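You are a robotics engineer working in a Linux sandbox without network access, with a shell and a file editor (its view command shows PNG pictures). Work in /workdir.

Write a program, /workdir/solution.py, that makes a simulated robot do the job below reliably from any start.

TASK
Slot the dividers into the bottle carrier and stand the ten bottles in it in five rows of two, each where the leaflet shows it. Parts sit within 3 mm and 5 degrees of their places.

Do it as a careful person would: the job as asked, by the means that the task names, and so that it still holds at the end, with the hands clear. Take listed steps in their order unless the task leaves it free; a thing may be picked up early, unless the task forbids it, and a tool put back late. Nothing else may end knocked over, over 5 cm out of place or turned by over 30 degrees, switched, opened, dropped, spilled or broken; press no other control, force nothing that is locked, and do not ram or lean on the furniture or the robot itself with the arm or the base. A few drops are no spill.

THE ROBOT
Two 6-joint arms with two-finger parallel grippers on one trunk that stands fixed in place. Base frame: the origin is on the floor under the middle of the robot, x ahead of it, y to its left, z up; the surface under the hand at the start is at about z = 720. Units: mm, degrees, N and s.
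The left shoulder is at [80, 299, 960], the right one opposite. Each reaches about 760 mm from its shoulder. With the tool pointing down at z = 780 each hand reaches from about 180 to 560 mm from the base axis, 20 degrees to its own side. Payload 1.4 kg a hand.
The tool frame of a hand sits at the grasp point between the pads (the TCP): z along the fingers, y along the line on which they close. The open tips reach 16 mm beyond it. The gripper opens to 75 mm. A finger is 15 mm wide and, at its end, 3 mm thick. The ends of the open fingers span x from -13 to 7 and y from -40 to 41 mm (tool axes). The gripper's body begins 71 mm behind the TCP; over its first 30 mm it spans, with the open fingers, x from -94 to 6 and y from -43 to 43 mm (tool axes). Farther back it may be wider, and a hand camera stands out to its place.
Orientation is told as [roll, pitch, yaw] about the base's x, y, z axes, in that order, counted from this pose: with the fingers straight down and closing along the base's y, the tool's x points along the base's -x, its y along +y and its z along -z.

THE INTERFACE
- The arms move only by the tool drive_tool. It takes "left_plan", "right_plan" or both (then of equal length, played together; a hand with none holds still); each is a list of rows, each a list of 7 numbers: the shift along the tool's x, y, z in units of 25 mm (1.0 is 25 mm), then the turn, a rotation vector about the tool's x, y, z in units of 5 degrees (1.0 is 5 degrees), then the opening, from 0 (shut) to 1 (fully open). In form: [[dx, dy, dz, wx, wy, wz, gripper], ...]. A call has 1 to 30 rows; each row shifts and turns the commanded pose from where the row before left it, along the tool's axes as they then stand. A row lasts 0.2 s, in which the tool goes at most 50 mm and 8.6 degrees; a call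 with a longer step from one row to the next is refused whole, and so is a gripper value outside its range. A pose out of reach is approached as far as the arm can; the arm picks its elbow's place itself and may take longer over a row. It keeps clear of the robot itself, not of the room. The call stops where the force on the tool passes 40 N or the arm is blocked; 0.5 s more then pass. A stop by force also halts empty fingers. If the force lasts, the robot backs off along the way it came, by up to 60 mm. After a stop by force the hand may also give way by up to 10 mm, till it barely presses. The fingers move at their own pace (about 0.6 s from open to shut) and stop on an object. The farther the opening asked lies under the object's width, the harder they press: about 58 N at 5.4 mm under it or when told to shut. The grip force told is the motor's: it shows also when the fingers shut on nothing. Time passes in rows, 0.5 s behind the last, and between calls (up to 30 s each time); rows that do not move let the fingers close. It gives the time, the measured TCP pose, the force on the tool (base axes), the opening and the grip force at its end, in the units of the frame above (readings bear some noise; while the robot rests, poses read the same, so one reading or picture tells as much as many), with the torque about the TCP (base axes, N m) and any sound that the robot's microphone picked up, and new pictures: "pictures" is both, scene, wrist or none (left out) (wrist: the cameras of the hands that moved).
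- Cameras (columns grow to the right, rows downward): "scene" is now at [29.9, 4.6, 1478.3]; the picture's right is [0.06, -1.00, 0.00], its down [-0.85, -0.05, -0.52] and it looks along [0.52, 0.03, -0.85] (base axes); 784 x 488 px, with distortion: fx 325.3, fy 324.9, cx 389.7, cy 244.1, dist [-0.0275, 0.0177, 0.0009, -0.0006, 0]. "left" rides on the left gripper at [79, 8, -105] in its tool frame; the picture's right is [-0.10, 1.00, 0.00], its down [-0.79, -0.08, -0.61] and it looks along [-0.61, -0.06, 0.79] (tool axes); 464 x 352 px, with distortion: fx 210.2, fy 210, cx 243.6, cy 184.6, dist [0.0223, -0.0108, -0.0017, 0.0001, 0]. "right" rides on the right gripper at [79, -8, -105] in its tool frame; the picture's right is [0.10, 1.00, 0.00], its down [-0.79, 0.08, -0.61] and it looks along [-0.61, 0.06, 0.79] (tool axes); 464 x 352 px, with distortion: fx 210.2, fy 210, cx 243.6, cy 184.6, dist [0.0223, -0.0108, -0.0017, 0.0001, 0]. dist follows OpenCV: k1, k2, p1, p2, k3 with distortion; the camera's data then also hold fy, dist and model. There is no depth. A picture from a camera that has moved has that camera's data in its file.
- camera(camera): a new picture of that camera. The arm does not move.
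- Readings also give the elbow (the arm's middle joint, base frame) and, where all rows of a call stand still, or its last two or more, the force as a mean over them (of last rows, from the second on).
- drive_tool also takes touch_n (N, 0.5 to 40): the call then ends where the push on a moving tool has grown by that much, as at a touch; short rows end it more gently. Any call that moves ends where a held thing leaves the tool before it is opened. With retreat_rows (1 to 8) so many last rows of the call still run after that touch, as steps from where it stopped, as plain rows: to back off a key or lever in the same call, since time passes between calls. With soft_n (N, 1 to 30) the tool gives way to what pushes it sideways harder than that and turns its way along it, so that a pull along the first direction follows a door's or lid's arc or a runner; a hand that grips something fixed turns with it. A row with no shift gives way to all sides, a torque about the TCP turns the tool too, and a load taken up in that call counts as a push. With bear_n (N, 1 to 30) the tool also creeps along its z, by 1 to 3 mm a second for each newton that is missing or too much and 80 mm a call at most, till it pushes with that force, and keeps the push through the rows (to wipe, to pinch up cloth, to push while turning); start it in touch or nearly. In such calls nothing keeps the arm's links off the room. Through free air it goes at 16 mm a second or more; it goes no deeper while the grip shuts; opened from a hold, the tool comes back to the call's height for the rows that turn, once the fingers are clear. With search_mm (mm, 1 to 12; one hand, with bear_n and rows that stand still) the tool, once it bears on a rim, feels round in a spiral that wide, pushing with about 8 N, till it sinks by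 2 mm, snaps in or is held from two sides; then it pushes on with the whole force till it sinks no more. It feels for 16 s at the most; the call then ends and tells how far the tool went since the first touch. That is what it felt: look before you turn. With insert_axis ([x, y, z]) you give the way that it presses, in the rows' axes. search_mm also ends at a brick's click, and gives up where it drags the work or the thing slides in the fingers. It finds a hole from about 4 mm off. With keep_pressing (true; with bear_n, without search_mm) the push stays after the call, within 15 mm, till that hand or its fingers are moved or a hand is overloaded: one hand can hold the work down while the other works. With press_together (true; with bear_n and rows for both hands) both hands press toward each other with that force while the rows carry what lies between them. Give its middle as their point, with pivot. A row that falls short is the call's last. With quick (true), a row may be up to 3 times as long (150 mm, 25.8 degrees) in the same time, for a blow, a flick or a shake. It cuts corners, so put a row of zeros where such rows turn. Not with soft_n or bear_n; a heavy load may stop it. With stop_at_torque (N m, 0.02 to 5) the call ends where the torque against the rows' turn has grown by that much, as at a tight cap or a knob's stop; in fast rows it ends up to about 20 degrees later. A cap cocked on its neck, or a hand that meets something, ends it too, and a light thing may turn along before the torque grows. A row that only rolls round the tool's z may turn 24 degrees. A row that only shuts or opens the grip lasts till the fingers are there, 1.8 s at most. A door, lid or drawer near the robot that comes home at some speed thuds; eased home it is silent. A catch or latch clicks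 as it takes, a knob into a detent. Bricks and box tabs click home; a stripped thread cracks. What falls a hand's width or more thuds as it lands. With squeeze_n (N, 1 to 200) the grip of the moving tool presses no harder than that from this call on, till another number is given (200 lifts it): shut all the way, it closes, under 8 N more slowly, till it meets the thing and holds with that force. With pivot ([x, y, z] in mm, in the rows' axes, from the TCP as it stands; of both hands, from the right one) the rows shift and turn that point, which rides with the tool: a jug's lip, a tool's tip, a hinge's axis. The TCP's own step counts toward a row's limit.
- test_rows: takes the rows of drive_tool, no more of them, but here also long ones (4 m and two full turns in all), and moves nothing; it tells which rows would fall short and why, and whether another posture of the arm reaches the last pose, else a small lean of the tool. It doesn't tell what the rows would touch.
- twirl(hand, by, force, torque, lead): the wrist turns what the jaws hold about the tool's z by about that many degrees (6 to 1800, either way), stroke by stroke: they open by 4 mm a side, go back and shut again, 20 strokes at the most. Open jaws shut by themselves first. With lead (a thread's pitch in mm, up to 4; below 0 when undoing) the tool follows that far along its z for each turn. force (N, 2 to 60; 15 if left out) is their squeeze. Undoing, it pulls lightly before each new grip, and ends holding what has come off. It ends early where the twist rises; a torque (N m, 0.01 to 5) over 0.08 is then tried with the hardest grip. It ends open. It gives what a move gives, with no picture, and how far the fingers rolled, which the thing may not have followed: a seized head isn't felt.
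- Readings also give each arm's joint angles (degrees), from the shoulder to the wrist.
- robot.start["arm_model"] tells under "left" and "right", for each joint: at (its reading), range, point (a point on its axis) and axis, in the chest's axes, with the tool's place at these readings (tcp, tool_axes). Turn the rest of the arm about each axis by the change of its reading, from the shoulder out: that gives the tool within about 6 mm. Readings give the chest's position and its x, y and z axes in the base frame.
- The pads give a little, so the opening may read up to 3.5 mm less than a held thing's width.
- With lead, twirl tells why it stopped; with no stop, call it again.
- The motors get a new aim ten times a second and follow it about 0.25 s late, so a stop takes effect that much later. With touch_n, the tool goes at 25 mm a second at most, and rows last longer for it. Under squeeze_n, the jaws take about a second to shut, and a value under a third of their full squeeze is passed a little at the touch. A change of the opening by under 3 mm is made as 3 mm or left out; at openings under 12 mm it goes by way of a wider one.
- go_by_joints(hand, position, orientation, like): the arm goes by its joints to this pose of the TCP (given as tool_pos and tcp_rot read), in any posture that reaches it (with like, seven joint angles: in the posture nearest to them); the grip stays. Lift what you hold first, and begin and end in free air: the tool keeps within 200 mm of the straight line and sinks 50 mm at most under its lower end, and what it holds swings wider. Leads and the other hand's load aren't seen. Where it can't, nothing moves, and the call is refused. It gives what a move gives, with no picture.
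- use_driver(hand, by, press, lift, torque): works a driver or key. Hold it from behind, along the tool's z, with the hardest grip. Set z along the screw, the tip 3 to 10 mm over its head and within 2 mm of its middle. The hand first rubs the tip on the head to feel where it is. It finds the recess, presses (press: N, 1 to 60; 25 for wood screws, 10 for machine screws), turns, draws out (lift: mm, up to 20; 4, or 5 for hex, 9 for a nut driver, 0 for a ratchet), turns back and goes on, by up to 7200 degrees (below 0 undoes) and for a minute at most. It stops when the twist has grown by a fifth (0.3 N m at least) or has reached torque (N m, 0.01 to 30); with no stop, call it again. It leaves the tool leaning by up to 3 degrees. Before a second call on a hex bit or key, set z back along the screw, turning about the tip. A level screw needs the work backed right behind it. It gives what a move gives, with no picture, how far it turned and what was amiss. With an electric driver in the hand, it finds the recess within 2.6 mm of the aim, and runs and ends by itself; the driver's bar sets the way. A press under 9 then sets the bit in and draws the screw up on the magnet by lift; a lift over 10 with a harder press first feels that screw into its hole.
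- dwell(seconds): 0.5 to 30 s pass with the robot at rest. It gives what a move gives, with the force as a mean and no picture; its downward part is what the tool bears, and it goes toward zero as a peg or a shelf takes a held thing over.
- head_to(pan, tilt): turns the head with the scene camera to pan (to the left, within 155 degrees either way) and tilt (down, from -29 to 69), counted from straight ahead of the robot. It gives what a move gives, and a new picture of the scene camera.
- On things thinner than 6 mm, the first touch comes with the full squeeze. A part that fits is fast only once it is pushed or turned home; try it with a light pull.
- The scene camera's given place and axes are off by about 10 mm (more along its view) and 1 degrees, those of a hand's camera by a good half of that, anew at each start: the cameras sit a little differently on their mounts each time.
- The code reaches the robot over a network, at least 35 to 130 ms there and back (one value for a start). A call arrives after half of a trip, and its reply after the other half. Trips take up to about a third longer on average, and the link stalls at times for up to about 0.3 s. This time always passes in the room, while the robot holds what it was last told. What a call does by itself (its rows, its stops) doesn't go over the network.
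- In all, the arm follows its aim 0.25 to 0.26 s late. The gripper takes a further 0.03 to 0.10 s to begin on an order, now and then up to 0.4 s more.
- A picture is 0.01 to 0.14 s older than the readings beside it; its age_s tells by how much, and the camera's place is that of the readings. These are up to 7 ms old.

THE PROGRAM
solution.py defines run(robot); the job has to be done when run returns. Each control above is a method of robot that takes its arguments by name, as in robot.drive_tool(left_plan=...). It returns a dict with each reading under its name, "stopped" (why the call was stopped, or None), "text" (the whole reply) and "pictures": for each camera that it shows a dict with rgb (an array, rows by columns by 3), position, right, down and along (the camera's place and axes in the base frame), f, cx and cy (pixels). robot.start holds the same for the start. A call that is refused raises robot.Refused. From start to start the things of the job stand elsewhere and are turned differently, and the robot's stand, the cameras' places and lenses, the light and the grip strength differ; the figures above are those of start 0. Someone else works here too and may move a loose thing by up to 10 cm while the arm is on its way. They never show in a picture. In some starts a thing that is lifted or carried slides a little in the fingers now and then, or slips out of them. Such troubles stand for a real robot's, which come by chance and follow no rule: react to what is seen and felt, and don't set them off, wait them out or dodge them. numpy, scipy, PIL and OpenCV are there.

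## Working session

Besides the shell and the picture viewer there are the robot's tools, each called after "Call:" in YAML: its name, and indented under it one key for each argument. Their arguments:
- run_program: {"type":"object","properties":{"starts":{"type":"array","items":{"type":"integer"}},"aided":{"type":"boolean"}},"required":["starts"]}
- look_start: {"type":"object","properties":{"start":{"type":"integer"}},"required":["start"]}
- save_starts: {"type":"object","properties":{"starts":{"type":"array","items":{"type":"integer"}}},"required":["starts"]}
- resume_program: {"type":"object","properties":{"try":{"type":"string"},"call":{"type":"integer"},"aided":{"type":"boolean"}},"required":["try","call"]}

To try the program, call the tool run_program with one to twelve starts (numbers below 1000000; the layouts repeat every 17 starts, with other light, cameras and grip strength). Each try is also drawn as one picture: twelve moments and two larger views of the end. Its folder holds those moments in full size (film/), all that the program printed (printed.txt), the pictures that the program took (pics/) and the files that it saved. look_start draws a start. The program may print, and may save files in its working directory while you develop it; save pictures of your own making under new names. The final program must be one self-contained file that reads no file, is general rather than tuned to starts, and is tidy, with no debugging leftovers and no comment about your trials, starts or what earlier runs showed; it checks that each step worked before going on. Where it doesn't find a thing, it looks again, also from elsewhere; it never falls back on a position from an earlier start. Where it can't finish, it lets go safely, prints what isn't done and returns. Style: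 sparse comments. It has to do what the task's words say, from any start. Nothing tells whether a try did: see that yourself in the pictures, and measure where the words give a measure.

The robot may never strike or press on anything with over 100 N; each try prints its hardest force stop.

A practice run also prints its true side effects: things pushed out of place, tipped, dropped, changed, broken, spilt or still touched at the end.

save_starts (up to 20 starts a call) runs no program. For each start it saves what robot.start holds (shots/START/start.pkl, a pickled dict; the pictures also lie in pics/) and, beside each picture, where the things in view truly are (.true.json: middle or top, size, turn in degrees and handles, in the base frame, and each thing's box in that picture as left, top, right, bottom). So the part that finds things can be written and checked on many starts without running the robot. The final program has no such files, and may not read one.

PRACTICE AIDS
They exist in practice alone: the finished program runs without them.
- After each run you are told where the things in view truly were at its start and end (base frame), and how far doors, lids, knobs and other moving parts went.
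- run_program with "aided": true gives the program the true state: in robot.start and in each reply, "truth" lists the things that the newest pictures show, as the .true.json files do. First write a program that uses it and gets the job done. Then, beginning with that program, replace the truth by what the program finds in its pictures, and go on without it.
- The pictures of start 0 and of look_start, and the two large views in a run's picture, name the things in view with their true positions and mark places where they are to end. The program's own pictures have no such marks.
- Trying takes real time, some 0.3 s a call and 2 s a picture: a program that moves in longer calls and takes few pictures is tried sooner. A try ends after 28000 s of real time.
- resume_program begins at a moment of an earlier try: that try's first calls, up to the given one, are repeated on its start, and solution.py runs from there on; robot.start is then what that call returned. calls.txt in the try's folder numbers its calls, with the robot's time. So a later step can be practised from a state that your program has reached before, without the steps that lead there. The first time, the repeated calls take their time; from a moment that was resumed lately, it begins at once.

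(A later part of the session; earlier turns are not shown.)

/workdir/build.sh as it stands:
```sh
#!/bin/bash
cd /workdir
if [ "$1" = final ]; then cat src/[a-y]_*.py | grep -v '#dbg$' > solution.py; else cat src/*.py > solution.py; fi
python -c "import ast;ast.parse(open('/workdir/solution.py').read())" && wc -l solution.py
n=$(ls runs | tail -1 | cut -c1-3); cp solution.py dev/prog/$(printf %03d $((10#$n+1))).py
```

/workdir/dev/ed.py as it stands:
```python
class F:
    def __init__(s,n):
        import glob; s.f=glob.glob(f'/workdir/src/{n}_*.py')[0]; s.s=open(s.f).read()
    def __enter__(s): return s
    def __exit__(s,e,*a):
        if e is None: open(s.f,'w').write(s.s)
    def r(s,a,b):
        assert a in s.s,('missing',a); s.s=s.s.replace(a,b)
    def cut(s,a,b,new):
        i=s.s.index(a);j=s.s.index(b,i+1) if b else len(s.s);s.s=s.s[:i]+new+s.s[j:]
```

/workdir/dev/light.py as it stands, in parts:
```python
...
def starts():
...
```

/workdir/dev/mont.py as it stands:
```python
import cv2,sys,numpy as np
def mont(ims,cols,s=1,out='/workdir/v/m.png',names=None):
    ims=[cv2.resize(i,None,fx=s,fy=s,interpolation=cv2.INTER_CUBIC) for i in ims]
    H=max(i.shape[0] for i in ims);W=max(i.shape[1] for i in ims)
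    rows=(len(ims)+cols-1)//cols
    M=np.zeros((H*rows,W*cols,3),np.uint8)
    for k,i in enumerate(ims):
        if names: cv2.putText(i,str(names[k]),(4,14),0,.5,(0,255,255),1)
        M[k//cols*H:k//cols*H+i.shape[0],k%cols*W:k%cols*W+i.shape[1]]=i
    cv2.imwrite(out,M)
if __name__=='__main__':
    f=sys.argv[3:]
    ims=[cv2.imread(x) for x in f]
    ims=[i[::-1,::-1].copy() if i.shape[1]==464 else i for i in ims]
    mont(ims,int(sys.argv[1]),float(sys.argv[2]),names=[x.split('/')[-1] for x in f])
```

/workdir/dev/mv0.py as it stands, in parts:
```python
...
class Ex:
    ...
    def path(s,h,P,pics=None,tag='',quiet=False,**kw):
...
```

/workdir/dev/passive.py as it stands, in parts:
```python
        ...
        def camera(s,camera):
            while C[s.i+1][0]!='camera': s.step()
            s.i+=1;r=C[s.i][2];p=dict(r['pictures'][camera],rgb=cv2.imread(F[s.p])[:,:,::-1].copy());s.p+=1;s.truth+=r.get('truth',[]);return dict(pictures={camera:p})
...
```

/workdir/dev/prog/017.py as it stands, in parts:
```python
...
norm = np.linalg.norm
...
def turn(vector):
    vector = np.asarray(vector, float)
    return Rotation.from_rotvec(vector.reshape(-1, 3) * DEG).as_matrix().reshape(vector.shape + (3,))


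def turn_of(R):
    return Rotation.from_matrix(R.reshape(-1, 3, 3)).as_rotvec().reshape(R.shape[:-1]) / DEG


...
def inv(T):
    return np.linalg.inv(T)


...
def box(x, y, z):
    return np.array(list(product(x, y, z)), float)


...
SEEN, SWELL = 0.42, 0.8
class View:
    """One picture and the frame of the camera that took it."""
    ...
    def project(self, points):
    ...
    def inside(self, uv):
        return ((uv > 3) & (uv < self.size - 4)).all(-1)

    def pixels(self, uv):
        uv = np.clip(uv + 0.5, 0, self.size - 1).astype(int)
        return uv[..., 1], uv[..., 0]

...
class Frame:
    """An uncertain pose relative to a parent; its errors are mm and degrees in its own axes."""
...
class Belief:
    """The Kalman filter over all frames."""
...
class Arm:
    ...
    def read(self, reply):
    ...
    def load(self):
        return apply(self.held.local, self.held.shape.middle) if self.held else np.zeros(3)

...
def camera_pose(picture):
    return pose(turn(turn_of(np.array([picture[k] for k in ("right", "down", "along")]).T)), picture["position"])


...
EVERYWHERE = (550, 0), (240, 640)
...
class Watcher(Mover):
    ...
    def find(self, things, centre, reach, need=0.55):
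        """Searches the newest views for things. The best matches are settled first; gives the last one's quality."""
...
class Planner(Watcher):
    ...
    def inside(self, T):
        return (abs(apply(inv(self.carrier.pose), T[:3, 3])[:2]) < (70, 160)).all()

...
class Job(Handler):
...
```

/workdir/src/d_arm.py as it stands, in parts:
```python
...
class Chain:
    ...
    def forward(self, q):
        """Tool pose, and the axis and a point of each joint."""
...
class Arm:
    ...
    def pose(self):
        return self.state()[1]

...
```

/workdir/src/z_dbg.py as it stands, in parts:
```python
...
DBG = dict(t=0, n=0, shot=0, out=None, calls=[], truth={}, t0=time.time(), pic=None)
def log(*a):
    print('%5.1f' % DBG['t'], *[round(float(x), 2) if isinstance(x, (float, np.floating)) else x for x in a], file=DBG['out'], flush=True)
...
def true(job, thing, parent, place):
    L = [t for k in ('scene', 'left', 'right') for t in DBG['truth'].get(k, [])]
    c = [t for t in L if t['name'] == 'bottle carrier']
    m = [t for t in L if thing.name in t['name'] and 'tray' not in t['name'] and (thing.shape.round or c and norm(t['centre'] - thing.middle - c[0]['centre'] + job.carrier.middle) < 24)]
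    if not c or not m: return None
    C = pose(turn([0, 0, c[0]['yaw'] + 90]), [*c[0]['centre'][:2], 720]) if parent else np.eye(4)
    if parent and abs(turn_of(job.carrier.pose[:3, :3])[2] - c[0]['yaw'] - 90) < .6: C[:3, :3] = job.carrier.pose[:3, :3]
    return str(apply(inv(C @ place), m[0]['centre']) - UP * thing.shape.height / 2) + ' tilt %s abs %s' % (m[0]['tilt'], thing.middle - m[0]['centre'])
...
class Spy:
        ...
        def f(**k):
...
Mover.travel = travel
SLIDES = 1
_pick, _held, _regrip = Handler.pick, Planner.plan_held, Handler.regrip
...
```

```bash
cd /workdir; tail -n 32 src/b_models.py; sed -n 1,125p src/c_vision.py; cat dev/light.py dev/c54.py; ls dev
```

```text
CARRIER, DIVIDER = carrier_shape(), divider_shape()

# A bottle: profile as (radius, height), seams as (radius, height, brighter side), how low to grip, weight, colour.
WAISTED = ([(24, 0), (24.6, 3.6), (24.5, 27.3), (21.4, 57.4), (22.7, 72), (24.9, 95.2), (24, 102.7), (16, 123.6),
            (19.4, 124.2), (19.3, 146.8), (18.5, 148.1)], [(18.6, 147.9, 0)], 124, 1.8)
FLASK = ([(22.8, 0), (23.3, 2.9), (23.4, 150.4), (22.5, 151.4)], [(23.4, 125.4, 1), (23.6, 123.5, -1), (19.8, 151.8, 0)],
         126, 2.65)
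BOTTLES = {
    "black": Bottle([(22.5, 0), (25.3, 1.9), (25.6, 41.2), (24.6, 48), (24.4, 66.4), (25.5, 72.5), (25.9, 92.9),
                     (24.9, 100.8), (15.6, 115.4), (18.9, 117.1), (18.8, 136.5), (11.9, 137.6), (11.9, 153.1),
                     (10.9, 154.1)], [], 116, 1.8, tint(0.06, -0.13, -1.22, 0.04)),
    "pink": Bottle([(22.2, 0), (26, 2.9), (26, 93.5), (24.6, 96.3), (24.3, 117.9), (23.2, 119.3), (19, 119.6),
                    (16.9, 126.7), (11, 132.4), (3.5, 135)], [], 99, 0.85, tint(0.28, -0.06, 0)),
    "green": Bottle(*WAISTED, tint(-0.44, -0.93, -0.45, 0.03)),
    "blue": Bottle([(23, 0), (24.8, 2.8), (25, 95.1), (24.5, 99.1), (24.3, 115.5), (22.8, 117.1), (13, 117.3),
                    (12.8, 129.4), (9.6, 134.8), (3.2, 138.1)], [], 97, 1.8, tint(-0.22, 0.24, -0.25)),
    "coral": Bottle(*FLASK, tint(0.78, 0.01, 0)),
    "lilac": Bottle(*WAISTED, tint(0.12, 0.14, -0.35)),
    "purple": Bottle(*FLASK, tint(0.5, 0.58, -0.55)),
    "white": Bottle([(20.9, 0), (23.9, 2.5), (24, 115.8), (24.5, 119), (24.3, 148), (23, 149.5)], [(24.8, 117.6, 1)],
                    125, 2.1, tint(0, -0.04, -0.05)),
    "yellow": Bottle([(21.1, 0), (24.3, 1.5), (24.9, 99.8), (21.9, 104), (21.8, 120.7), (21.1, 121.2)], [(21.7, 120.8, 0)],
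                     106, 1.65, tint(0.08, -0.83, -0.25)),
    "grey": Bottle([(24.3, 0), (24.8, 3.9), (25.3, 100), (25.2, 124.2), (24, 125.2)], [(25.6, 101.4, 1)],
                   104, 1.65, tint(-0.07, 0.03, -0.55)),
}

# The leaflet's steps: the bottles of each pair of cells, at the back and at the labelled wall.
LEAFLET = (("black", "pink"), ("green", "blue"), ("coral", "lilac"), ("purple", "white"), ("yellow", "grey"))
CELLS = {name: shift(x, 122.2 - 61 * i, FLOOR) for i, pair in enumerate(LEAFLET) for name, x in zip(pair, (32, -31.5))}
SLOTS = [shift(0, y, FLOOR) for y in GROOVES]


# ---------------------------------------------------------------- seeing

SEEN, SWELL = 0.42, 0.8


class View:
    """One picture and the frame of the camera that took it."""

    def __init__(self, picture, camera):
        self.picture, self.camera, self.rgb = picture, camera, np.asarray(picture["rgb"])
        self.size = np.array(self.rgb.shape[1::-1])

    @cached_property
    def light(self):
        return cv2.GaussianBlur((self.rgb.astype(np.float32) / 255) ** 2.2 + 0.01, (0, 0), 0.6)

    @cached_property
    def gradients(self):
        """Slopes of brightness and of two hues, taken in linear light so that blur does not shift an edge."""
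        around = cv2.GaussianBlur(self.light, (0, 0), 6)
        balance = around.mean(2, keepdims=True) / around
        mix = np.float32([[0.33, 0.9, 0.45], [0.34, -0.9, 0.45], [0.33, 0, -0.9]])
        return [cv2.Scharr(self.light, -1, *order) * balance @ mix for order in ((1, 0), (0, 1))]

    @cached_property
    def gain(self):
        return 0.8 / cv2.GaussianBlur(self.light.mean(2), (0, 0), 1.5)

    @cached_property
    def colours(self):
        image = np.log(cv2.GaussianBlur(self.rgb.astype(np.float32), (0, 0), 0.8) + 12)
        r, g, b = np.moveaxis(image, 2, 0)
        return np.dstack([r - g, b - g, image.max(2) - np.log(140)])

    @cached_property
    def edge_maps(self):
        """For each of twelve directions, how near a pixel lies to an edge across that direction."""
        gx, gy = (cv2.GaussianBlur(g, (0, 0), 0.7) for g in self.gradients)
        maps = []
        for a in np.arange(12) * 15 * DEG:
            c, s = float(np.cos(a)), float(np.sin(a))
            across, along = norm(gx * c + gy * s, axis=2), norm(gy * c - gx * s, axis=2)
            sides = [cv2.warpAffine(across, np.float32([[1, 0, k * c], [0, 1, k * s]]), across.shape[::-1]) for k in (-1, 1)]
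            ridge = edge_strength(across, along, self.gain) * (across >= np.maximum(*sides))
            maps.append(cv2.GaussianBlur(cv2.dilate(ridge, np.ones((3, 3))), (0, 0), 0.9))
        return np.array(maps)

    def project(self, points):
        p, local = self.picture, apply(inv(self.camera.pose), points)
        depth = np.maximum(local[..., 2], 1)
        x, y = local[..., 0] / depth, local[..., 1] / depth
        r = np.minimum(x * x + y * y, 3)
        k1, k2, p1, p2, k3 = p.get("dist", (0,) * 5)
        s = 1 + r * (k1 + r * (k2 + r * k3))
        u, v = np.clip(x, -2, 2), np.clip(y, -2, 2)
        return np.stack([p["f"] * (x * s + 2 * p1 * u * v + p2 * (r + 2 * u * u)) + p["cx"],
                         p.get("fy", p["f"]) * (y * s + 2 * p2 * u * v + p1 * (r + 2 * v * v)) + p["cy"]], -1)

    def inside(self, uv):
        return ((uv > 3) & (uv < self.size - 4)).all(-1)

    def pixels(self, uv):
        uv = np.clip(uv + 0.5, 0, self.size - 1).astype(int)
        return uv[..., 1], uv[..., 0]

    def likeness(self, uv, colour):
        off = (self.colours[self.pixels(uv)] - colour[0]) / colour[1]
        return 1 / (1 + ((off ** 2).sum(-1) / 9) ** 2)

    def spread(self, lines, eye, step):
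        """Points about step pixels apart on the edges, with their tangents and brighter sides."""
        a, b, bright = np.moveaxis(lines, 1, 0)
        ends = np.r_[0, np.cumsum(norm(unit(a - eye) - unit(b - eye), axis=1) * self.picture["f"] / step + 1e-9)]
        at = np.interp(np.arange(0.5, ends[-1]), ends, np.arange(len(ends)))
        i = at.astype(int)
        near, far = (at - i) * norm(a - eye, axis=1)[i], (i + 1 - at) * norm(b - eye, axis=1)[i]
        return a[i] + (b - a)[i] * (near / (near + far))[:, None], unit(b - a)[i], bright[i]

    def trace(self, points, tangents, bright, swell=0):
        """Pixels, normals and polarities of edge points, and their motion along the normal for a twist and a swell."""
        uv = self.project(points)
        slope = (self.project(points[:, None] + 0.01 * np.eye(3)) - uv[:, None]) * 100
        t = unit((slope * tangents[:, :, None]).sum(1))
        normals = np.stack([t[:, 1], -t[:, 0]], 1)
        d = (slope * normals[:, None]).sum(2)
        return uv, normals, np.sign((d * bright).sum(1)), np.c_[d, np.cross(points, d), (d * swell).sum(1)]

    def candidates(self, uv, normals, polarity, reach):
        """Offsets and strengths of the clearest edges along each normal."""
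        s = np.arange(-reach - 0.5, reach + 0.51, 0.5)
        n, t = normals[:, None], normals[:, None, ::-1] * (-1, 1)
        grids = [(uv[:, None] + s[:, None] * n + o * t).astype(np.float32) for o in (-1.5, 0, 1.5)]
        gx, gy = (sum(cv2.remap(g, m, None, cv2.INTER_CUBIC) for m in grids) / 3 for g in self.gradients)
        signed = gx * n[..., :1] + gy * n[..., 1:]
        across, along = norm(signed, axis=2), norm(gx * t[..., :1] + gy * t[..., 1:], axis=2)
        a, b, c = across[:, :-2], across[:, 1:-1], across[:, 2:]
        peak = (b > a) & (b >= c) & (signed[:, 1:-1, 0] * polarity[:, None] >= 0)
        strength = peak * edge_strength(across, along, cv2.remap(self.gain, grids[1], None, cv2.INTER_LINEAR))[:, 1:-1]
        offset = peak * (s[1:-1] + 0.25 * (a - c) / np.minimum(a - 2 * b + c, -1e-6))
        best = np.argsort(-strength, 1)[:, :3 + min(reach // 6, 4)]
        return np.take_along_axis(offset, best, 1), np.take_along_axis(strength, best, 1)


def edge_strength(across, along, gain):
    e = (gain * np.maximum(across - 1.5 * along, 0)) ** 2
    return e / (e + 4)


def sector_of(x, y):
    return (np.arctan2(y, x) / DEG / 15).round().astype(int) % 12


def assign(expected, offsets, strengths, sigma):
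    """Soft choice among edge candidates: offset, weight and log likelihood of each point."""
    w = strengths * np.exp(-0.5 * np.minimum(((offsets - expected[..., None]) / sigma) ** 2, 60))
    total = w.sum(-1)
    return (w * offsets).sum(-1) / (total + 1e-12), total / (total + 0.15), np.log1p(total / 0.15)


def best_match(A, offsets, strengths, weight, wide):
    """The likeliest motion A z of the edge points, for z drawn from a unit normal."""
    A, offsets, strengths, weight = (np.float32(v) for v in (A, offsets, strengths, weight))
    z = np.float32(np.random.default_rng(0).normal(size=(300 if wide > 8 else 60 if wide else 1, A.shape[1])))
import pickle,os,glob
exec(open('/workdir/solution.py').read())
def starts():
    seen=set()
    for d in sorted(glob.glob('/workdir/shots/*')):
        n=int(os.path.basename(d));seen.add(n);yield n,pickle.load(open(d+'/start.pkl','rb'))
    for d in sorted(glob.glob('/workdir/runs/01[2-9]*')):
        n=int(d.split('start')[1])
        if n in seen or not os.path.exists(d+'/calls.pkl'): continue
        seen.add(n);s=pickle.load(open(d+'/calls.pkl','rb'))[0][2]
        for p in s['pictures'].values(): p['rgb']=cv2.imdecode(p['rgb'],1)
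        yield n,s
if __name__=='__main__':
  R=[]
  for n,s in starts():
    row=[n]
    for k in('scene','left','right'):
        v=View(s['pictures'][k],Frame(Belief(),camera_pose(s['pictures'][k])))
        uv=v.project(box(np.arange(370,900,8),np.arange(-500,650,8),(720,)));uv=uv[v.inside(uv)]
        im=v.rgb.astype('f');c=cv2.blur(im,(3,3))[v.pixels(uv)]+1;h=np.log(c[:,0]/c[:,2]);g=np.log(c[:,0]/c[:,1]);ok=(h>.45)&(h<1.2)&(g>.1)&(g<.5)
        nz=(im-cv2.blur(im,(3,3)))[v.pixels(uv)][ok];m=np.median(c[ok],0)
        row+=[m[0],np.log(m[0]/m[1]),np.log(m[2]/m[1]),np.median(abs(nz))*1.5,ok.mean()]
    R.append(row)
  R=np.array(R);np.save('light.npy',R);print(len(R));print(np.percentile(R[:,1:],[0,2,10,50,90,98,100],axis=0))
  R=R[np.argsort(R[:,1])];print(R[:10][:,[0,1,2,3,4,6,9,11,14]]);print(R[-5:][:,[0,1,2,3,4,6,9,11,14]])
import pickle,os
exec(open('/workdir/solution.py').read())
C=pickle.load(open('/workdir/runs/017_start54/calls.pkl','rb'))
class R: start=C[0][2]
for p in R.start['pictures'].values(): p['rgb']=cv2.imdecode(p['rgb'],1)
job=Job(R);B=job.belief;t=job.carrier
job.views=[View(R.start['pictures']['scene'],job.scene)];v=job.views[0]
L=B.scan(t,job.views,stances(t)[0],EVERYWHERE[0],(200,200));print(len(L))
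for T in L[:4]+[pose(turn([0,0,-4]),[573,-6,720])]:
    sv=B.save(); t.put(T,None,stances(t)[1]); q=B.fit(t,job.views,True); print(T[:2,3],q,t.at,B.colour_share(t,job.views), np.median(v.colours[v.pixels(v.project(apply(t.pose,CARRIER.paint)))],0)); B.restore(sv)
print(CARRIER.colour)
K.pkl
_e.py
ba.pkl
ba.py
body.py
c54.py
cam0.py
col.py
cov.py
creep.py
crops.py
drift.py
dry.sh
drysum.sh
dump.py
e1.py
e2.py
e3.py
e4.py
e5.py
ed.py
ev.py
ev2.py
ev3.py
ex1.py
ex2.py
ex3.py
ex4.py
ex5.py
fin.py
fl.py
g_job_old.py
grip.py
he.pkl
hu.py
kcal.pkl
kcal.py
kerr.py
kin.py
lack.py
lib.py
light.npy
light.py
lk.py
lo.py
load.pkl
load.py
load2.py
load3.py
m015.txt
meas.py
meas2.py
mont.py
mv0.py
off.py
passive.py
pics.py
plot.py
pos.pkl
prof.py
prog
q.py
replay.py
sm.sh
src012
st.py
story.sh
t1.py
t2.py
t3.py
t4.py
t5.py
t6.py
tr.py
v1.py
views.pkl
vlog.py
vm.py
win.sh
```

```bash
cd /workdir/dev; sed -i 's/^SLIDES = 1/SLIDES = 0/' ../src/z_dbg.py; cat > lv.py <<'E'
exec(open('light.py').read().split("if __name__")[0])
R=[];ims={}
for n,s in starts():
    R.append([n]+[np.percentile(np.asarray(s['pictures'][k]['rgb']).max(2),75)+12 for k in('scene','left','right')])
    if n in(54,1048,1047,1004): ims[n]=s
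R=np.array(R)
for c in(1,2,3): o=R[np.argsort(R[:,c])];print(o[:8,[0,c]].T.astype(int),o[-8:,[0,c]].T.astype(int),np.median(R[:,c]))
rows=[np.hstack([cv2.resize(np.asarray(s['pictures'][k]['rgb']),(400,280)) for k in('scene','left','right')]) for s in ims.values()]
print(list(ims));cv2.imwrite('/workdir/v/m.png',np.vstack(rows)[...,::-1])
E
python lv.py
```

```text
[[  54 1004 1029   51 1069 1052   40 1050]
 [  54  111  113  116  118  118  118  119]] [[1037 1058   57 1079   44   47   39 1074]
 [ 164  164  165  166  166  172  177  181]] 136.0
[[1048 1044   11    2 1087   12 1008   47]
 [  86  101  109  111  113  114  114  114]] [[  21 1022   24    8   32 1094   22 1047]
 [ 161  170  171  171  172  173  174  195]] 135.0
[[1002 1033 1068   32 1057 1036   53 1029]
 [ 105  105  108  109  110  110  112  113]] [[1037   22   39   44    0 1043 1080 1044]
 [ 162  162  163  164  164  167  168  190]] 131.5
[1004, 1047, 1048, 54]
```

View /workdir/v/m.png

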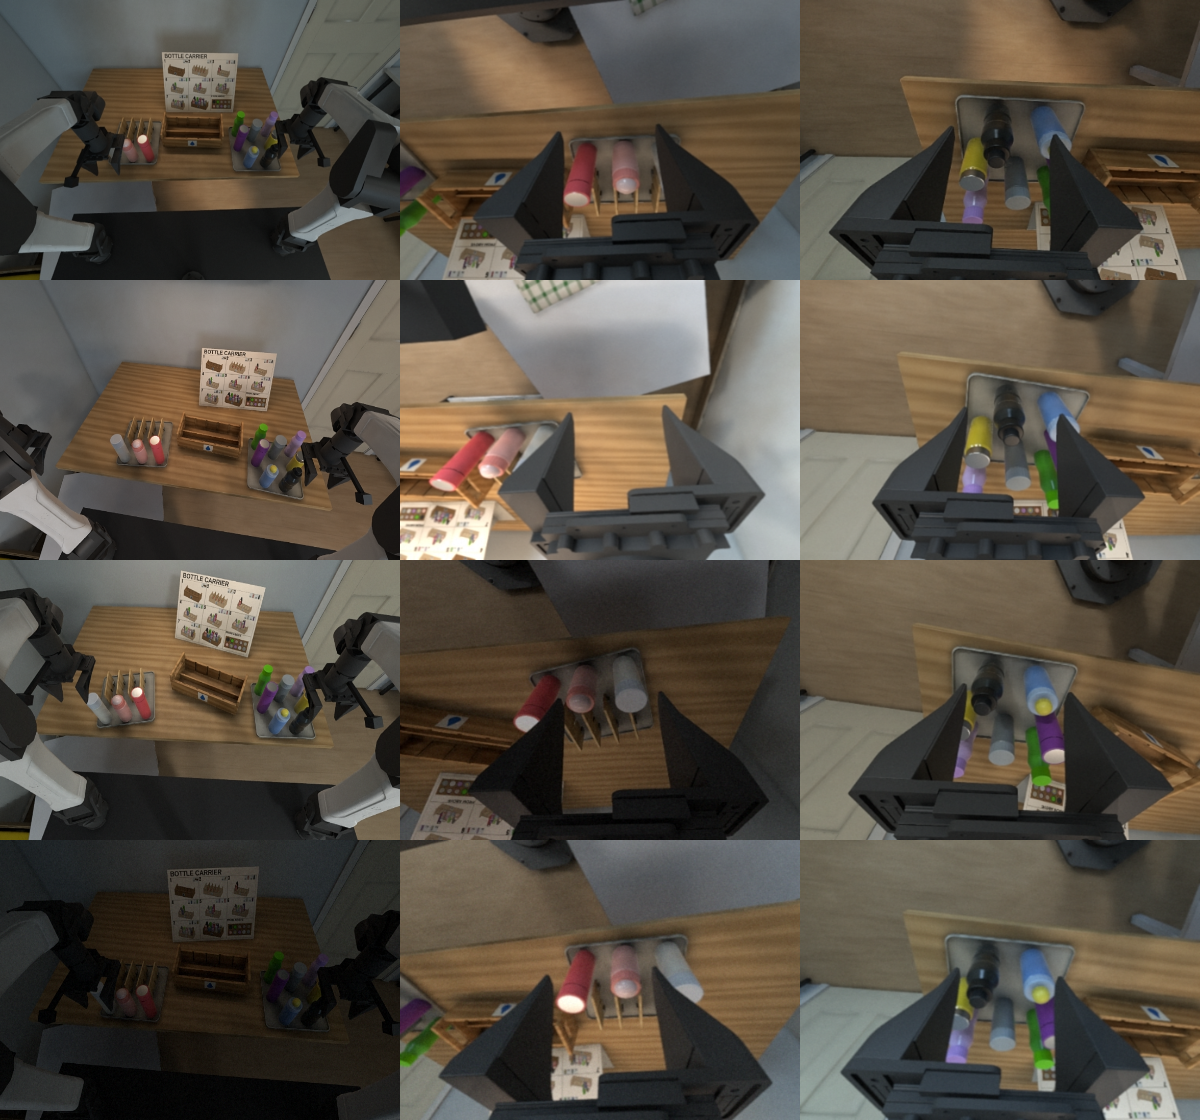

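```bash
cd /workdir/dev; cat > lv2.py <<'E'
exec(open('light.py').read().split("if __name__")[0])
# colour of the table and of the darkest parts, per camera, for the odd starts
for n,s in starts():
    if n not in(54,1048,1047,1004,1044,1074,1001,1002,1003): continue
    for k in('scene','left','right'):
        v=View(s['pictures'][k],Frame(Belief(),camera_pose(s['pictures'][k])))
        uv=v.project(box(np.arange(370,900,8),np.arange(-500,650,8),(720,)));uv=uv[v.inside(uv)]
        im=v.rgb.astype('f');c=cv2.blur(im,(3,3))[v.pixels(uv)]+1;h=np.log(c[:,0]/c[:,2]);g=np.log(c[:,0]/c[:,1]);ok=(h>.35)&(h<2.5)&(g>.1)&(g<.8)
        nz=(im-cv2.blur(im,(3,3)))[v.pixels(uv)][ok];m=np.median(c[ok],0)-1
        print(n,k,m,'log+12',np.log((m[[0,2]]+12)/(m[1]+12)),'noise %.1f'%(np.median(abs(nz))*1.5),'dark',np.percentile(im.mean(2),[1,5]), 'sat %.3f'%(im.max(2)>250).mean())
E
python lv2.py
```

```text
1001 scene [108.44  81.11  53.11] log+12 [ 0.26 -0.36] noise 1.8 dark [14.67 22.33] sat 0.000
1001 left [121.    93.78  64.44] log+12 [ 0.23 -0.32] noise 2.2 dark [19.33 28.67] sat 0.003
1001 right [110.44  81.    53.33] log+12 [ 0.28 -0.35] noise 2.7 dark [18.67 29.67] sat 0.000
1002 scene [103.    83.    55.22] log+12 [ 0.19 -0.35] noise 1.7 dark [15. 22.] sat 0.000
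1002 left [133.44 103.78  68.67] log+12 [ 0.23 -0.36] noise 2.2 dark [17.33 27.  ] sat 0.000
1002 right [95.22 76.11 49.44] log+12 [ 0.2  -0.36] noise 1.5 dark [15.33 25.  ] sat 0.000
1003 scene [114.33  90.39  61.78] log+12 [ 0.21 -0.33] noise 1.5 dark [17.67 26.  ] sat 0.004
1003 left [138.33 103.44  69.78] log+12 [ 0.26 -0.34] noise 2.7 dark [23.33 34.  ] sat 0.002
1003 right [129.22  94.78  61.56] log+12 [ 0.28 -0.37] noise 2.7 dark [25.33 36.  ] sat 0.000
1004 scene [87.   65.89 41.33] log+12 [ 0.24 -0.38] noise 1.5 dark [ 9.67 17.33] sat 0.000
1004 left [99.67 76.22 50.11] log+12 [ 0.24 -0.35] noise 1.5 dark [16.   24.67] sat 0.000
1004 right [87.   67.17 43.11] log+12 [ 0.22 -0.36] noise 1.8 dark [16. 24.] sat 0.000
1044 scene [109.11  81.22  51.44] log+12 [ 0.26 -0.38] noise 2.0 dark [15.33 24.  ] sat 0.000
1044 left [87.78 68.56 44.11] log+12 [ 0.21 -0.36] noise 2.8 dark [13.   22.33] sat 0.000
1044 right [179.94 139.94  93.28] log+12 [ 0.23 -0.37] noise 2.3 dark [41.33 56.33] sat 0.021
1047 scene [117.67  85.56  54.  ] log+12 [ 0.28 -0.39] noise 1.7 dark [15.67 25.33] sat 0.000
1047 left [185.22 140.    94.44] log+12 [ 0.26 -0.36] noise 2.3 dark [33.67 43.67] sat 0.020
1047 right [134.89 104.56  69.44] log+12 [ 0.23 -0.36] noise 1.7 dark [28. 38.] sat 0.000
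1048 scene [122.67  95.89  63.56] log+12 [ 0.22 -0.36] noise 1.7 dark [13. 22.] sat 0.000
1048 left [75.56 56.   35.78] log+12 [ 0.25 -0.35] noise 2.2 dark [ 5.33 11.33] sat 0.000
1048 right [112.67  87.89  58.22] log+12 [ 0.22 -0.35] noise 1.5 dark [17. 27.] sat 0.000
1074 scene [147.33 110.67  74.22] log+12 [ 0.26 -0.35] noise 2.3 dark [26.67 35.67] sat 0.014
1074 left [139.33 102.44  66.  ] log+12 [ 0.28 -0.38] noise 2.3 dark [22.67 34.  ] sat 0.003
1074 right [114.78  86.22  55.78] log+12 [ 0.26 -0.37] noise 2.0 dark [22.33 32.67] sat 0.000
54 scene [38.67 27.78 15.11] log+12 [ 0.24 -0.38] noise 2.0 dark [0.33 2.67] sat 0.000
54 left [121.67  93.89  62.78] log+12 [ 0.23 -0.35] noise 2.2 dark [19. 27.] sat 0.003
54 right [121.78 101.33  70.67] log+12 [ 0.17 -0.32] noise 1.7 dark [26.33 37.  ] sat 0.000
```

```bash
cd /workdir/dev; cat > _e.py <<'E'
from ed import F
with F('c') as f:
    f.r('''        self.picture, self.camera, self.rgb = picture, camera, np.asarray(picture["rgb"])
''','''        self.picture, self.camera = picture, camera
        self.rgb = np.maximum((np.float32(picture["rgb"]) + BLACK) * camera.boost - BLACK, 0)
''')
    f.r('SEEN, SWELL = 0.42, 0.8','SEEN, SWELL, BLACK = 0.42, 0.8, 12')
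    f.r('(self.rgb.astype(np.float32) / 255) ** 2.2 + 0.01, (0, 0), 0.6)','(self.rgb / 255) ** 2.2 + 0.01, (0, 0), 0.6 * self.camera.blur)')
    f.r('self.rgb.astype(np.float32), (0, 0), 0.8) + 12)','self.rgb, (0, 0), 0.8 * self.camera.blur) + BLACK)')
    f.r('''class Thing(Frame):''','''class Camera(Frame):
    """A camera whose pictures are too dark or too bright has them boosted to the usual level."""

    def __init__(self, belief, picture, mount=np.eye(4), parent=None):
        R = turn(turn_of(np.array([picture[k] for k in ("right", "down", "along")]).T))
        super().__init__(belief, inv(mount) @ pose(R, picture["position"]), parent)
        level = np.percentile(np.max(picture["rgb"], axis=2), 75) + BLACK
        self.boost = float(np.clip(level, 122, 165) / level)
        self.blur = max(self.boost, 1) ** 0.4


class Thing(Frame):''')
with F('d') as f:
    f.r('''Frame(belief, inv(self.chain.forward(self.q)[0]) @ camera_pose(start["pictures"][name]), self)''','''Camera(belief, start["pictures"][name], self.chain.forward(self.q)[0], self)''')
    f.cut('\n\ndef camera_pose',None,'')
with F('f') as f:
    f.r('''Frame(self.belief, camera_pose(robot.start["pictures"]["scene"]))''','''Camera(self.belief, robot.start["pictures"]["scene"])''')
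E
python _e.py; tail -5 ../src/d_arm.py; ../build.sh; ls ../shots/1001 ../shots/1001/pics; head -c 700 ../shots/1001/pics/*scene*.true.json; grep -n camera_pose *.py | head
```

```text
@cache
def hand_skin(width):
    hulls = hand_hulls(width)
    return np.vstack([skin_of(hulls[:4], 11), skin_of(hulls[4:6], 35), skin_of(hulls[6:], 18)])
2010 solution.py
../shots/1001:
pics
start.pkl

../shots/1001/pics:
000_left.json
000_left.png
000_left.true.json
000_right.json
000_right.png
000_right.true.json
000_scene.json
000_scene.png
000_scene.true.json
{"time_s": 0.0, "things": [{"name": "bottle carrier", "centre": [526.0, -1.0, 771.0], "size": [320.0, 140.0, 102.0], "yaw": -91.0, "tilt": 0, "foot_top_z": [720.0, 822.0], "box": [328, 132, 464, 202]}, {"name": "divider", "centre": [554.0, 393.0, 760.0], "size": [5.0, 127.0, 72.0], "yaw": -97.0, "tilt": 0, "foot_top_z": [724.0, 796.0], "box": [236, 163, 247, 185]}, {"name": "divider", "centre": [547.0, 344.0, 760.0], "size": [5.0, 127.0, 72.0], "yaw": -97.0, "tilt": 0, "foot_top_z": [724.0, 796.0], "box": [261, 140, 278, 194]}, {"name": "divider", "centre": [541.0, 294.0, 760.0], "size": [5.0, 127.0, 72.0], "yaw": -97.0, "tilt": 0, "foot_top_z": [724.0, 796.0], "box": [273, 141, 295, 180]}, _e.py:23:    f.r('''Frame(belief, inv(self.chain.forward(self.q)[0]) @ camera_pose(start["pictures"][name]), self)''','''Camera(belief, start["pictures"][name], self.chain.forward(self.q)[0], self)''')
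_e.py:24:    f.cut('\n\ndef camera_pose',None,'')
_e.py:26:    f.r('''Frame(self.belief, camera_pose(robot.start["pictures"]["scene"]))''','''Camera(self.belief, robot.start["pictures"]["scene"])''')
light.py:18:        v=View(s['pictures'][k],Frame(Belief(),camera_pose(s['pictures'][k])))
lv2.py:6:        v=View(s['pictures'][k],Frame(Belief(),camera_pose(s['pictures'][k])))
t2.py:4:    B.scene=Frame(B,camera_pose(st['pictures']['scene']));B.scene.loosen((8,8,14,.8,.8,.8))
t3.py:5:    B.scene=Frame(B,camera_pose(st['pictures']['scene']));B.scene.loosen((8,8,14,.8,.8,.8))
t4.py:4:    st=shot(s);B=Belief();T0=camera_pose(st['pictures']['scene']);B.scene=Frame(B,T0);v=View(st['pictures']['scene'],B.scene)
```

```bash
cd /workdir/dev; cat > cf.py <<'E'
exec(open('light.py').read().split("if __name__")[0])
import json,io
DBG['out']=io.StringIO()
k=float(sys.argv[1]);sel=eval(sys.argv[2]);rng=np.random.default_rng(0);Q=[]
for n,s in starts():
    if n not in sel: continue
    if k!=1:
        p=s['pictures']['scene'];im=(np.float32(p['rgb'])+12)*k-12
        p['rgb']=np.clip(im+rng.normal(size=im.shape)*(2.1 if k<1 else 0),0,255).round().astype(np.uint8)
    class R: start=s
    job=Job(R);t=job.carrier;job.views=[View(s['pictures']['scene'],job.scene)]
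    q=job.find([t],EVERYWHERE[0],(200,200))
    if t.known: job.find(job.bottles,*EVERYWHERE)
    f='/workdir/shots/%d/pics/000_scene.true.json'%n
    T=json.load(open(f))['things'] if os.path.exists(f) else []
    def err(t):
        m=[x for x in T if t.name in x['name']]
        return round(norm(t.middle-m[0]['centre'])) if m else -1
    E={b.name:err(b) for b in job.bottles if b.known}
    print(n,'boost %.2f q %.2f'%(job.scene.boost,q),'err',err(t),'found',len(E),'wrong',{a:b for a,b in E.items() if b>35 or b<0 and T},flush=True);Q.append((q,len(E)))
print('mean',np.mean(Q,0),'min',np.min(Q,0))
E
export OMP_NUM_THREADS=1 OPENBLAS_NUM_THREADS=1
(python cf.py 1 "[54,51,40,1004,1029,1074]+list(range(1005,1022))" > /tmp/a.txt; python cf.py 1.7 "range(1005,1022)" > /tmp/c.txt) & (python cf.py 0.33 "range(1005,1022)" > /tmp/b.txt); wait; cat /tmp/a.txt /tmp/b.txt /tmp/c.txt
```

```text
1004 boost 1.10 q 0.69 err 14 found 8 wrong {}
1005 boost 1.00 q 0.69 err 4 found 9 wrong {}
1006 boost 1.00 q 0.71 err 9 found 8 wrong {}
1007 boost 1.00 q 0.69 err 10 found 8 wrong {}
1008 boost 1.00 q 0.75 err 5 found 9 wrong {}
1009 boost 1.00 q 0.77 err 6 found 7 wrong {}
1010 boost 1.00 q 0.79 err 12 found 10 wrong {}
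1011 boost 1.00 q 0.74 err 1 found 8 wrong {}
1012 boost 1.00 q 0.76 err 12 found 7 wrong {}
1013 boost 1.00 q 0.69 err 13 found 7 wrong {}
1014 boost 1.00 q 0.69 err 10 found 9 wrong {}
1015 boost 1.00 q 0.72 err 13 found 9 wrong {}
1016 boost 1.00 q 0.75 err 6 found 9 wrong {}
1017 boost 1.00 q 0.68 err 9 found 9 wrong {}
1018 boost 1.00 q 0.78 err 8 found 10 wrong {}
1019 boost 1.00 q 0.70 err 10 found 10 wrong {}
1020 boost 1.00 q 0.79 err 19 found 8 wrong {}
1021 boost 1.00 q 0.78 err 20 found 9 wrong {}
1029 boost 1.08 q 0.74 err 13 found 10 wrong {}
1074 boost 0.91 q 0.70 err 11 found 8 wrong {}
54 boost 2.26 q 0.74 err 7 found 8 wrong {}
40 boost 1.03 q 0.70 err -1 found 8 wrong {}
51 boost 1.05 q 0.71 err -1 found 9 wrong {}
mean [0.73 8.57] min [0.68 7.  ]
1005 boost 2.71 q 0.64 err 9 found 8 wrong {}
1006 boost 2.49 q 0.66 err 7 found 8 wrong {}
1007 boost 2.71 q 0.62 err 13 found 6 wrong {}
1008 boost 2.60 q 0.68 err 7 found 9 wrong {}
1009 boost 2.65 q 0.72 err 7 found 7 wrong {}
1010 boost 2.84 q 0.75 err 15 found 9 wrong {}
1011 boost 2.90 q 0.70 err 3 found 8 wrong {}
1012 boost 2.49 q 0.71 err 11 found 7 wrong {}
1013 boost 2.90 q 0.62 err 13 found 7 wrong {}
1014 boost 2.98 q 0.63 err 10 found 9 wrong {}
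1015 boost 2.39 q 0.66 err 13 found 9 wrong {}
1016 boost 2.71 q 0.69 err 10 found 8 wrong {}
1017 boost 2.65 q 0.63 err 8 found 8 wrong {}
1018 boost 2.44 q 0.73 err 8 found 9 wrong {}
1019 boost 2.49 q 0.64 err 10 found 10 wrong {}
1020 boost 2.60 q 0.75 err 20 found 8 wrong {'white': 36}
1021 boost 2.44 q 0.74 err 21 found 9 wrong {}
mean [0.68 8.18] min [0.62 6.  ]
1005 boost 0.72 q 0.69 err 6 found 9 wrong {}
1006 boost 0.66 q 0.72 err 10 found 8 wrong {}
1007 boost 0.73 q 0.69 err 9 found 9 wrong {}
1008 boost 0.69 q 0.74 err 5 found 9 wrong {}
1009 boost 0.70 q 0.77 err 7 found 7 wrong {}
1010 boost 0.75 q 0.79 err 14 found 10 wrong {}
1011 boost 0.78 q 0.75 err 2 found 8 wrong {}
1012 boost 0.65 q 0.75 err 12 found 7 wrong {}
1013 boost 0.76 q 0.69 err 15 found 7 wrong {}
1014 boost 0.80 q 0.70 err 12 found 8 wrong {'grey': 156}
1015 boost 0.63 q 0.72 err 14 found 9 wrong {}
1016 boost 0.72 q 0.75 err 8 found 10 wrong {}
1017 boost 0.71 q 0.68 err 9 found 8 wrong {}
1018 boost 0.64 q 0.77 err 6 found 10 wrong {}
1019 boost 0.65 q 0.70 err 9 found 10 wrong {}
1020 boost 0.69 q 0.79 err 20 found 8 wrong {'white': 36}
1021 boost 0.64 q 0.78 err 22 found 9 wrong {}
mean [0.73 8.59] min [0.68 7.  ]
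```

```bash
cd /workdir/dev; grep -n -E "TROUBLE|seek|stock" ../runs/017_start57/out.txt | cut -c1-200 | head -30; n=$(grep -n "TROUBLE" ../runs/017_start57/out.txt | head -1 | cut -d: -f1); sed -n "$((n-12)),$((n+14))p" ../runs/017_start57/out.txt | cut -c1-220; cat q.py
```

```text
503:448.3 TROUBLE the black is caught on something
515:453.0   seek green True 0.62 [ 537.56 -102.77  867.53] [0.02 0.95 0.3 ] true [ 566.   -269.    723.95] tilt 0 abs [-28.44 166.23  69.53]
518:453.0   seek purple False 0.58 [ 470.29 -267.36  799.8 ] [ 0.01 -0.    1.  ] true [ 480.   -267.    724.29] tilt 0 abs [-9.71 -0.36 -0.2 ]
519:453.0   stock None ['green', 'purple']
529:464.2   seek purple True 0.67 [ 457.32 -231.6   818.33] [ 0.06 -0.15 -0.99] true [ 480.   -267.    724.29] tilt 0 abs [-22.68  35.4   18.33]
530:464.2   stock 1 ['green', 'purple']
537:471.3   stock 0 ['green', 'purple']
544:474.8   stock 2 ['green', 'purple']
551:477.9   stock 3 ['green', 'purple']
561:482.0   seek purple False 0.65 [ 467.59 -239.65  811.48] [ 0.02 -0.1  -0.99] true [ 480.   -267.    724.29] tilt 0 abs [-12.41  27.35  11.48]
562:482.0   stock 5 ['green', 'purple']
569:488.1   stock 4 ['green', 'purple']
579:491.5   seek green False 0.58 [ 533.59 -106.65  866.29] [-0.01  0.96  0.29] true [ 566.   -269.    723.95] tilt 0 abs [-32.41 162.35  68.29]
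580:491.5   stock 6 ['green', 'purple']
650:565.2 TROUBLE the purple has moved
655:568.5   stock None []
662:577.1   stock 1 []
778:636.7 TROUBLE the green is missing
785:640.0   seek green True 0.66 [ 555.99 -271.02  796.99] [-0. -0.  1.] true [ 566.   -269.    723.95] tilt 0 abs [-10.01  -2.02  -1.01]
788:640.0   seek lilac False 0.58 [ 549.75 -442.8   797.14] [0. 0. 1.] true [ 562.   -441.    723.95] tilt 0 abs [-12.25  -1.8   -0.86]
789:640.0   stock None ['green', 'lilac']
798:654.5   stock 1 []
1353:1069.8   stock None []
1362:1077.0   stock 1 []
444.2   look carr:66 pink:79 gree:34 blue:75 lila:78 purp:4 yell:77 grey:77 divi:72 divi:77 divi:77 divi:49 blac:75
444.2   shot 79 call 370
444.2   find green 0 [ 555.81 -270.38  723.87] [0.09 0.17 0.  ]
444.2   find purple 0 [ 469.8  -267.1   724.09] [ 0.22  0.29 -0.  ]
444.2   hold 0.76 slid [-0.1  -0.    0.06] [-0.04  0.1  -0.  ] w 36.8 BIAS black 107 -1.6 1.8 -0.1
444.2    steer [-2.05 -0.46 -2.73 -0.63  0.3   0.32]
448.3    follow right 11 black short [ 0.03  1.09  0.   -1.26 -0.   -0.5 ] way [ 1  1  1 -1  0 -1] err [ 2.59  0.94 17.02]
448.3     locate right 0 0 0.0
448.3     locate right 1.2 0 0.0
448.3   look carr:63 pink:79 gree:45 blue:80 lila:78 purp:52 yell:77 grey:79 divi:76 divi:76 divi:79 divi:54 blac:75
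448.3   shot 80 call 374
448.3   hold 0.75 slid [-0.22 -0.09  0.01] [-0.07  0.12 -0.  ] w 36.8 BIAS black 59 -1.3 1.3 -0.4
448.3 TROUBLE the black is caught on something
450.2    follow left 2 None short [ 0. -0.  0. -0.  0.  0.] way [0 0 0 0 0 0] err [0.03 0.21 0.05]
453.0    follow right 8 black short [-0.    0.14  0.64 -0.2   0.    0.  ] way [ 0 -1 -1  1  0  0] err [-1.52 -0.46 -7.29]
453.0     locate right 0 0 0.0
453.0     locate right 1.2 0 0.0
453.0   look carr:66 pink:78 gree:32 blue:71 lila:78 purp:3 yell:77 grey:79 divi:74 divi:77 divi:80 divi:54 blac:77
453.0   shot 81 call 379
453.0   find green 0 [ 555.75 -270.43  723.87] [0.09 0.16 0.  ]
453.0   find purple 0 [ 469.89 -267.08  724.09] [ 0.22  0.3  -0.  ]
453.0   find green 0 [ 555.75 -270.43  723.87] [0.09 0.16 0.  ]
453.0   find green 0 [ 555.75 -270.43  723.87] [0.09 0.16 0.  ]
453.0   reconsider green -0.01 [0.62 0.62 0.63 0.63]
453.0   seek green True 0.62 [ 537.56 -102.77  867.53] [0.02 0.95 0.3 ] true [ 566.   -269.    723.95] tilt 0 abs [-28.44 166.23  69.53]
453.0   find purple 0 [ 469.89 -267.08  724.09] [ 0.22  0.3  -0.  ]
453.0   find purple 0 [ 469.89 -267.08  724.09] [ 0.22  0.3  -0.  ]
import sys
code__=sys.argv[3];sys.argv=sys.argv[:3]
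exec(open('replay.py').read());DBG['out']=None;B=job.belief;L,R=job.arms
exec(code__)
```

Call:
save_starts:
  starts: [2000,2001,2002,2003,2004,2005,2006,2007,2008,2009,2010,2011,2012,2013,2014,2015,2016,2017,2018,2019]

```text
shots/2000: start.pkl, pics/000_scene.true.json, pics/000_right.true.json, pics/000_left.true.json
shots/2001: start.pkl, pics/000_scene.true.json, pics/000_right.true.json, pics/000_left.true.json
shots/2002: start.pkl, pics/000_scene.true.json, pics/000_right.true.json, pics/000_left.true.json
shots/2003: start.pkl, pics/000_scene.true.json, pics/000_right.true.json, pics/000_left.true.json
shots/2004: start.pkl, pics/000_scene.true.json, pics/000_right.true.json, pics/000_left.true.json
shots/2005: start.pkl, pics/000_scene.true.json, pics/000_right.true.json, pics/000_left.true.json
shots/2006: start.pkl, pics/000_scene.true.json, pics/000_right.true.json, pics/000_left.true.json
shots/2007: start.pkl, pics/000_scene.true.json, pics/000_right.true.json, pics/000_left.true.json
shots/2008: start.pkl, pics/000_scene.true.json, pics/000_right.true.json, pics/000_left.true.json
shots/2009: start.pkl, pics/000_scene.true.json, pics/000_right.true.json, pics/000_left.true.json
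shots/2010: start.pkl, pics/000_scene.true.json, pics/000_right.true.json, pics/000_left.true.json
shots/2011: start.pkl, pics/000_scene.true.json, pics/000_right.true.json, pics/000_left.true.json
shots/2012: start.pkl, pics/000_scene.true.json, pics/000_right.true.json, pics/000_left.true.json
shots/2013: start.pkl, pics/000_scene.true.json, pics/000_right.true.json, pics/000_left.true.json
shots/2014: start.pkl, pics/000_scene.true.json, pics/000_right.true.json, pics/000_left.true.json
shots/2015: start.pkl, pics/000_scene.true.json, pics/000_right.true.json, pics/000_left.true.json
shots/2016: start.pkl, pics/000_scene.true.json, pics/000_right.true.json, pics/000_left.true.json
shots/2017: start.pkl, pics/000_scene.true.json, pics/000_right.true.json, pics/000_left.true.json
shots/2018: start.pkl, pics/000_scene.true.json, pics/000_right.true.json, pics/000_left.true.json
shots/2019: start.pkl, pics/000_scene.true.json, pics/000_right.true.json, pics/000_left.true.json
```

```bash
cd /workdir/dev; cat replay.py; timeout 550 python replay.py 017_start57 79,80 1 2>&1 | tail -5
```

```text
# replay.py RUN shots(comma) [scale] [cams]: replays a run with its own program and draws the chosen looks
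import sys,os,pickle,glob,io
os.environ.setdefault('OPENBLAS_NUM_THREADS','1')
run_=sys.argv[1];want=[int(x) for x in sys.argv[2].split(',')];sc=float(sys.argv[3]) if len(sys.argv)>3 else 1.3
cams=sys.argv[4] if len(sys.argv)>4 else 'lrs'
D=glob.glob(f'/workdir/runs/*{run_}')[0]
exec(compile(open(f'/workdir/dev/prog/{os.path.basename(D)[:3]}.py').read(),'prog','exec'))
exec('def overlay'+open('/workdir/dev/lib.py').read().split('def overlay')[1].split('import json')[0])
from mont import mont
C=pickle.load(open(D+'/calls.pkl','rb'));F=sorted(glob.glob(D+'/pics/*.png'),key=lambda f:int(os.path.basename(f).split('_')[0]))[3:]
class Rep:
    class Refused(Exception): pass
    def __init__(s):
        s.start=C[0][2];s.i=0;s.p=0
        for p in s.start['pictures'].values(): p['rgb']=cv2.imdecode(p['rgb'],1)
    def __getattr__(s,name):
        def f(**k):
            s.i+=1;n,kk,r=C[s.i];assert n==name,(s.i,n,name)
            if isinstance(r,str): raise s.Refused(r)
            for c,p in r['pictures'].items():
                assert c in F[s.p],(c,F[s.p]);r=dict(r,pictures={c:dict(p,rgb=cv2.imread(F[s.p])[:,:,::-1].copy())});s.p+=1
            return r
        return f
Spy.drop=lambda s,k:(DBG.pop('drop'),s.r.drive_tool(**k))[1]
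ims=[];nm=[]
class Done(BaseException): pass
def pic(job,n):
    if n in want:
        for v in job.views:
            k=v.camera.parent.name[0] if v.camera.parent else 's'
            if k not in cams: continue
            im=overlay(job.belief,v,sc*(1 if k!='s' or 'w' in cams else 2.2),things=[type('x',(),dict(known=False))] if 'n' in cams else None)
            if k=='s' and 'w' not in cams:
                h=[a for a in job.arms if a.held];c=v.project(h[0].held.middle if h else job.carrier.middle)*sc*2.2
                im=cv2.getRectSubPix(im,(int(464*sc),int(352*sc)),tuple(c.tolist()))
            ims.append(im);nm.append(f'{n}{k}')
    if n>=max(want):
        globals()['job']=job;raise Done
DBG['pic']=pic;DBG['out']=io.StringIO()
try: _run(Spy(Rep()))
except Done: pass
finally:
    if ims: mont(ims,min(len(ims),max(1,int(1900/max(i.shape[1] for i in ims)))),names=nm)
```

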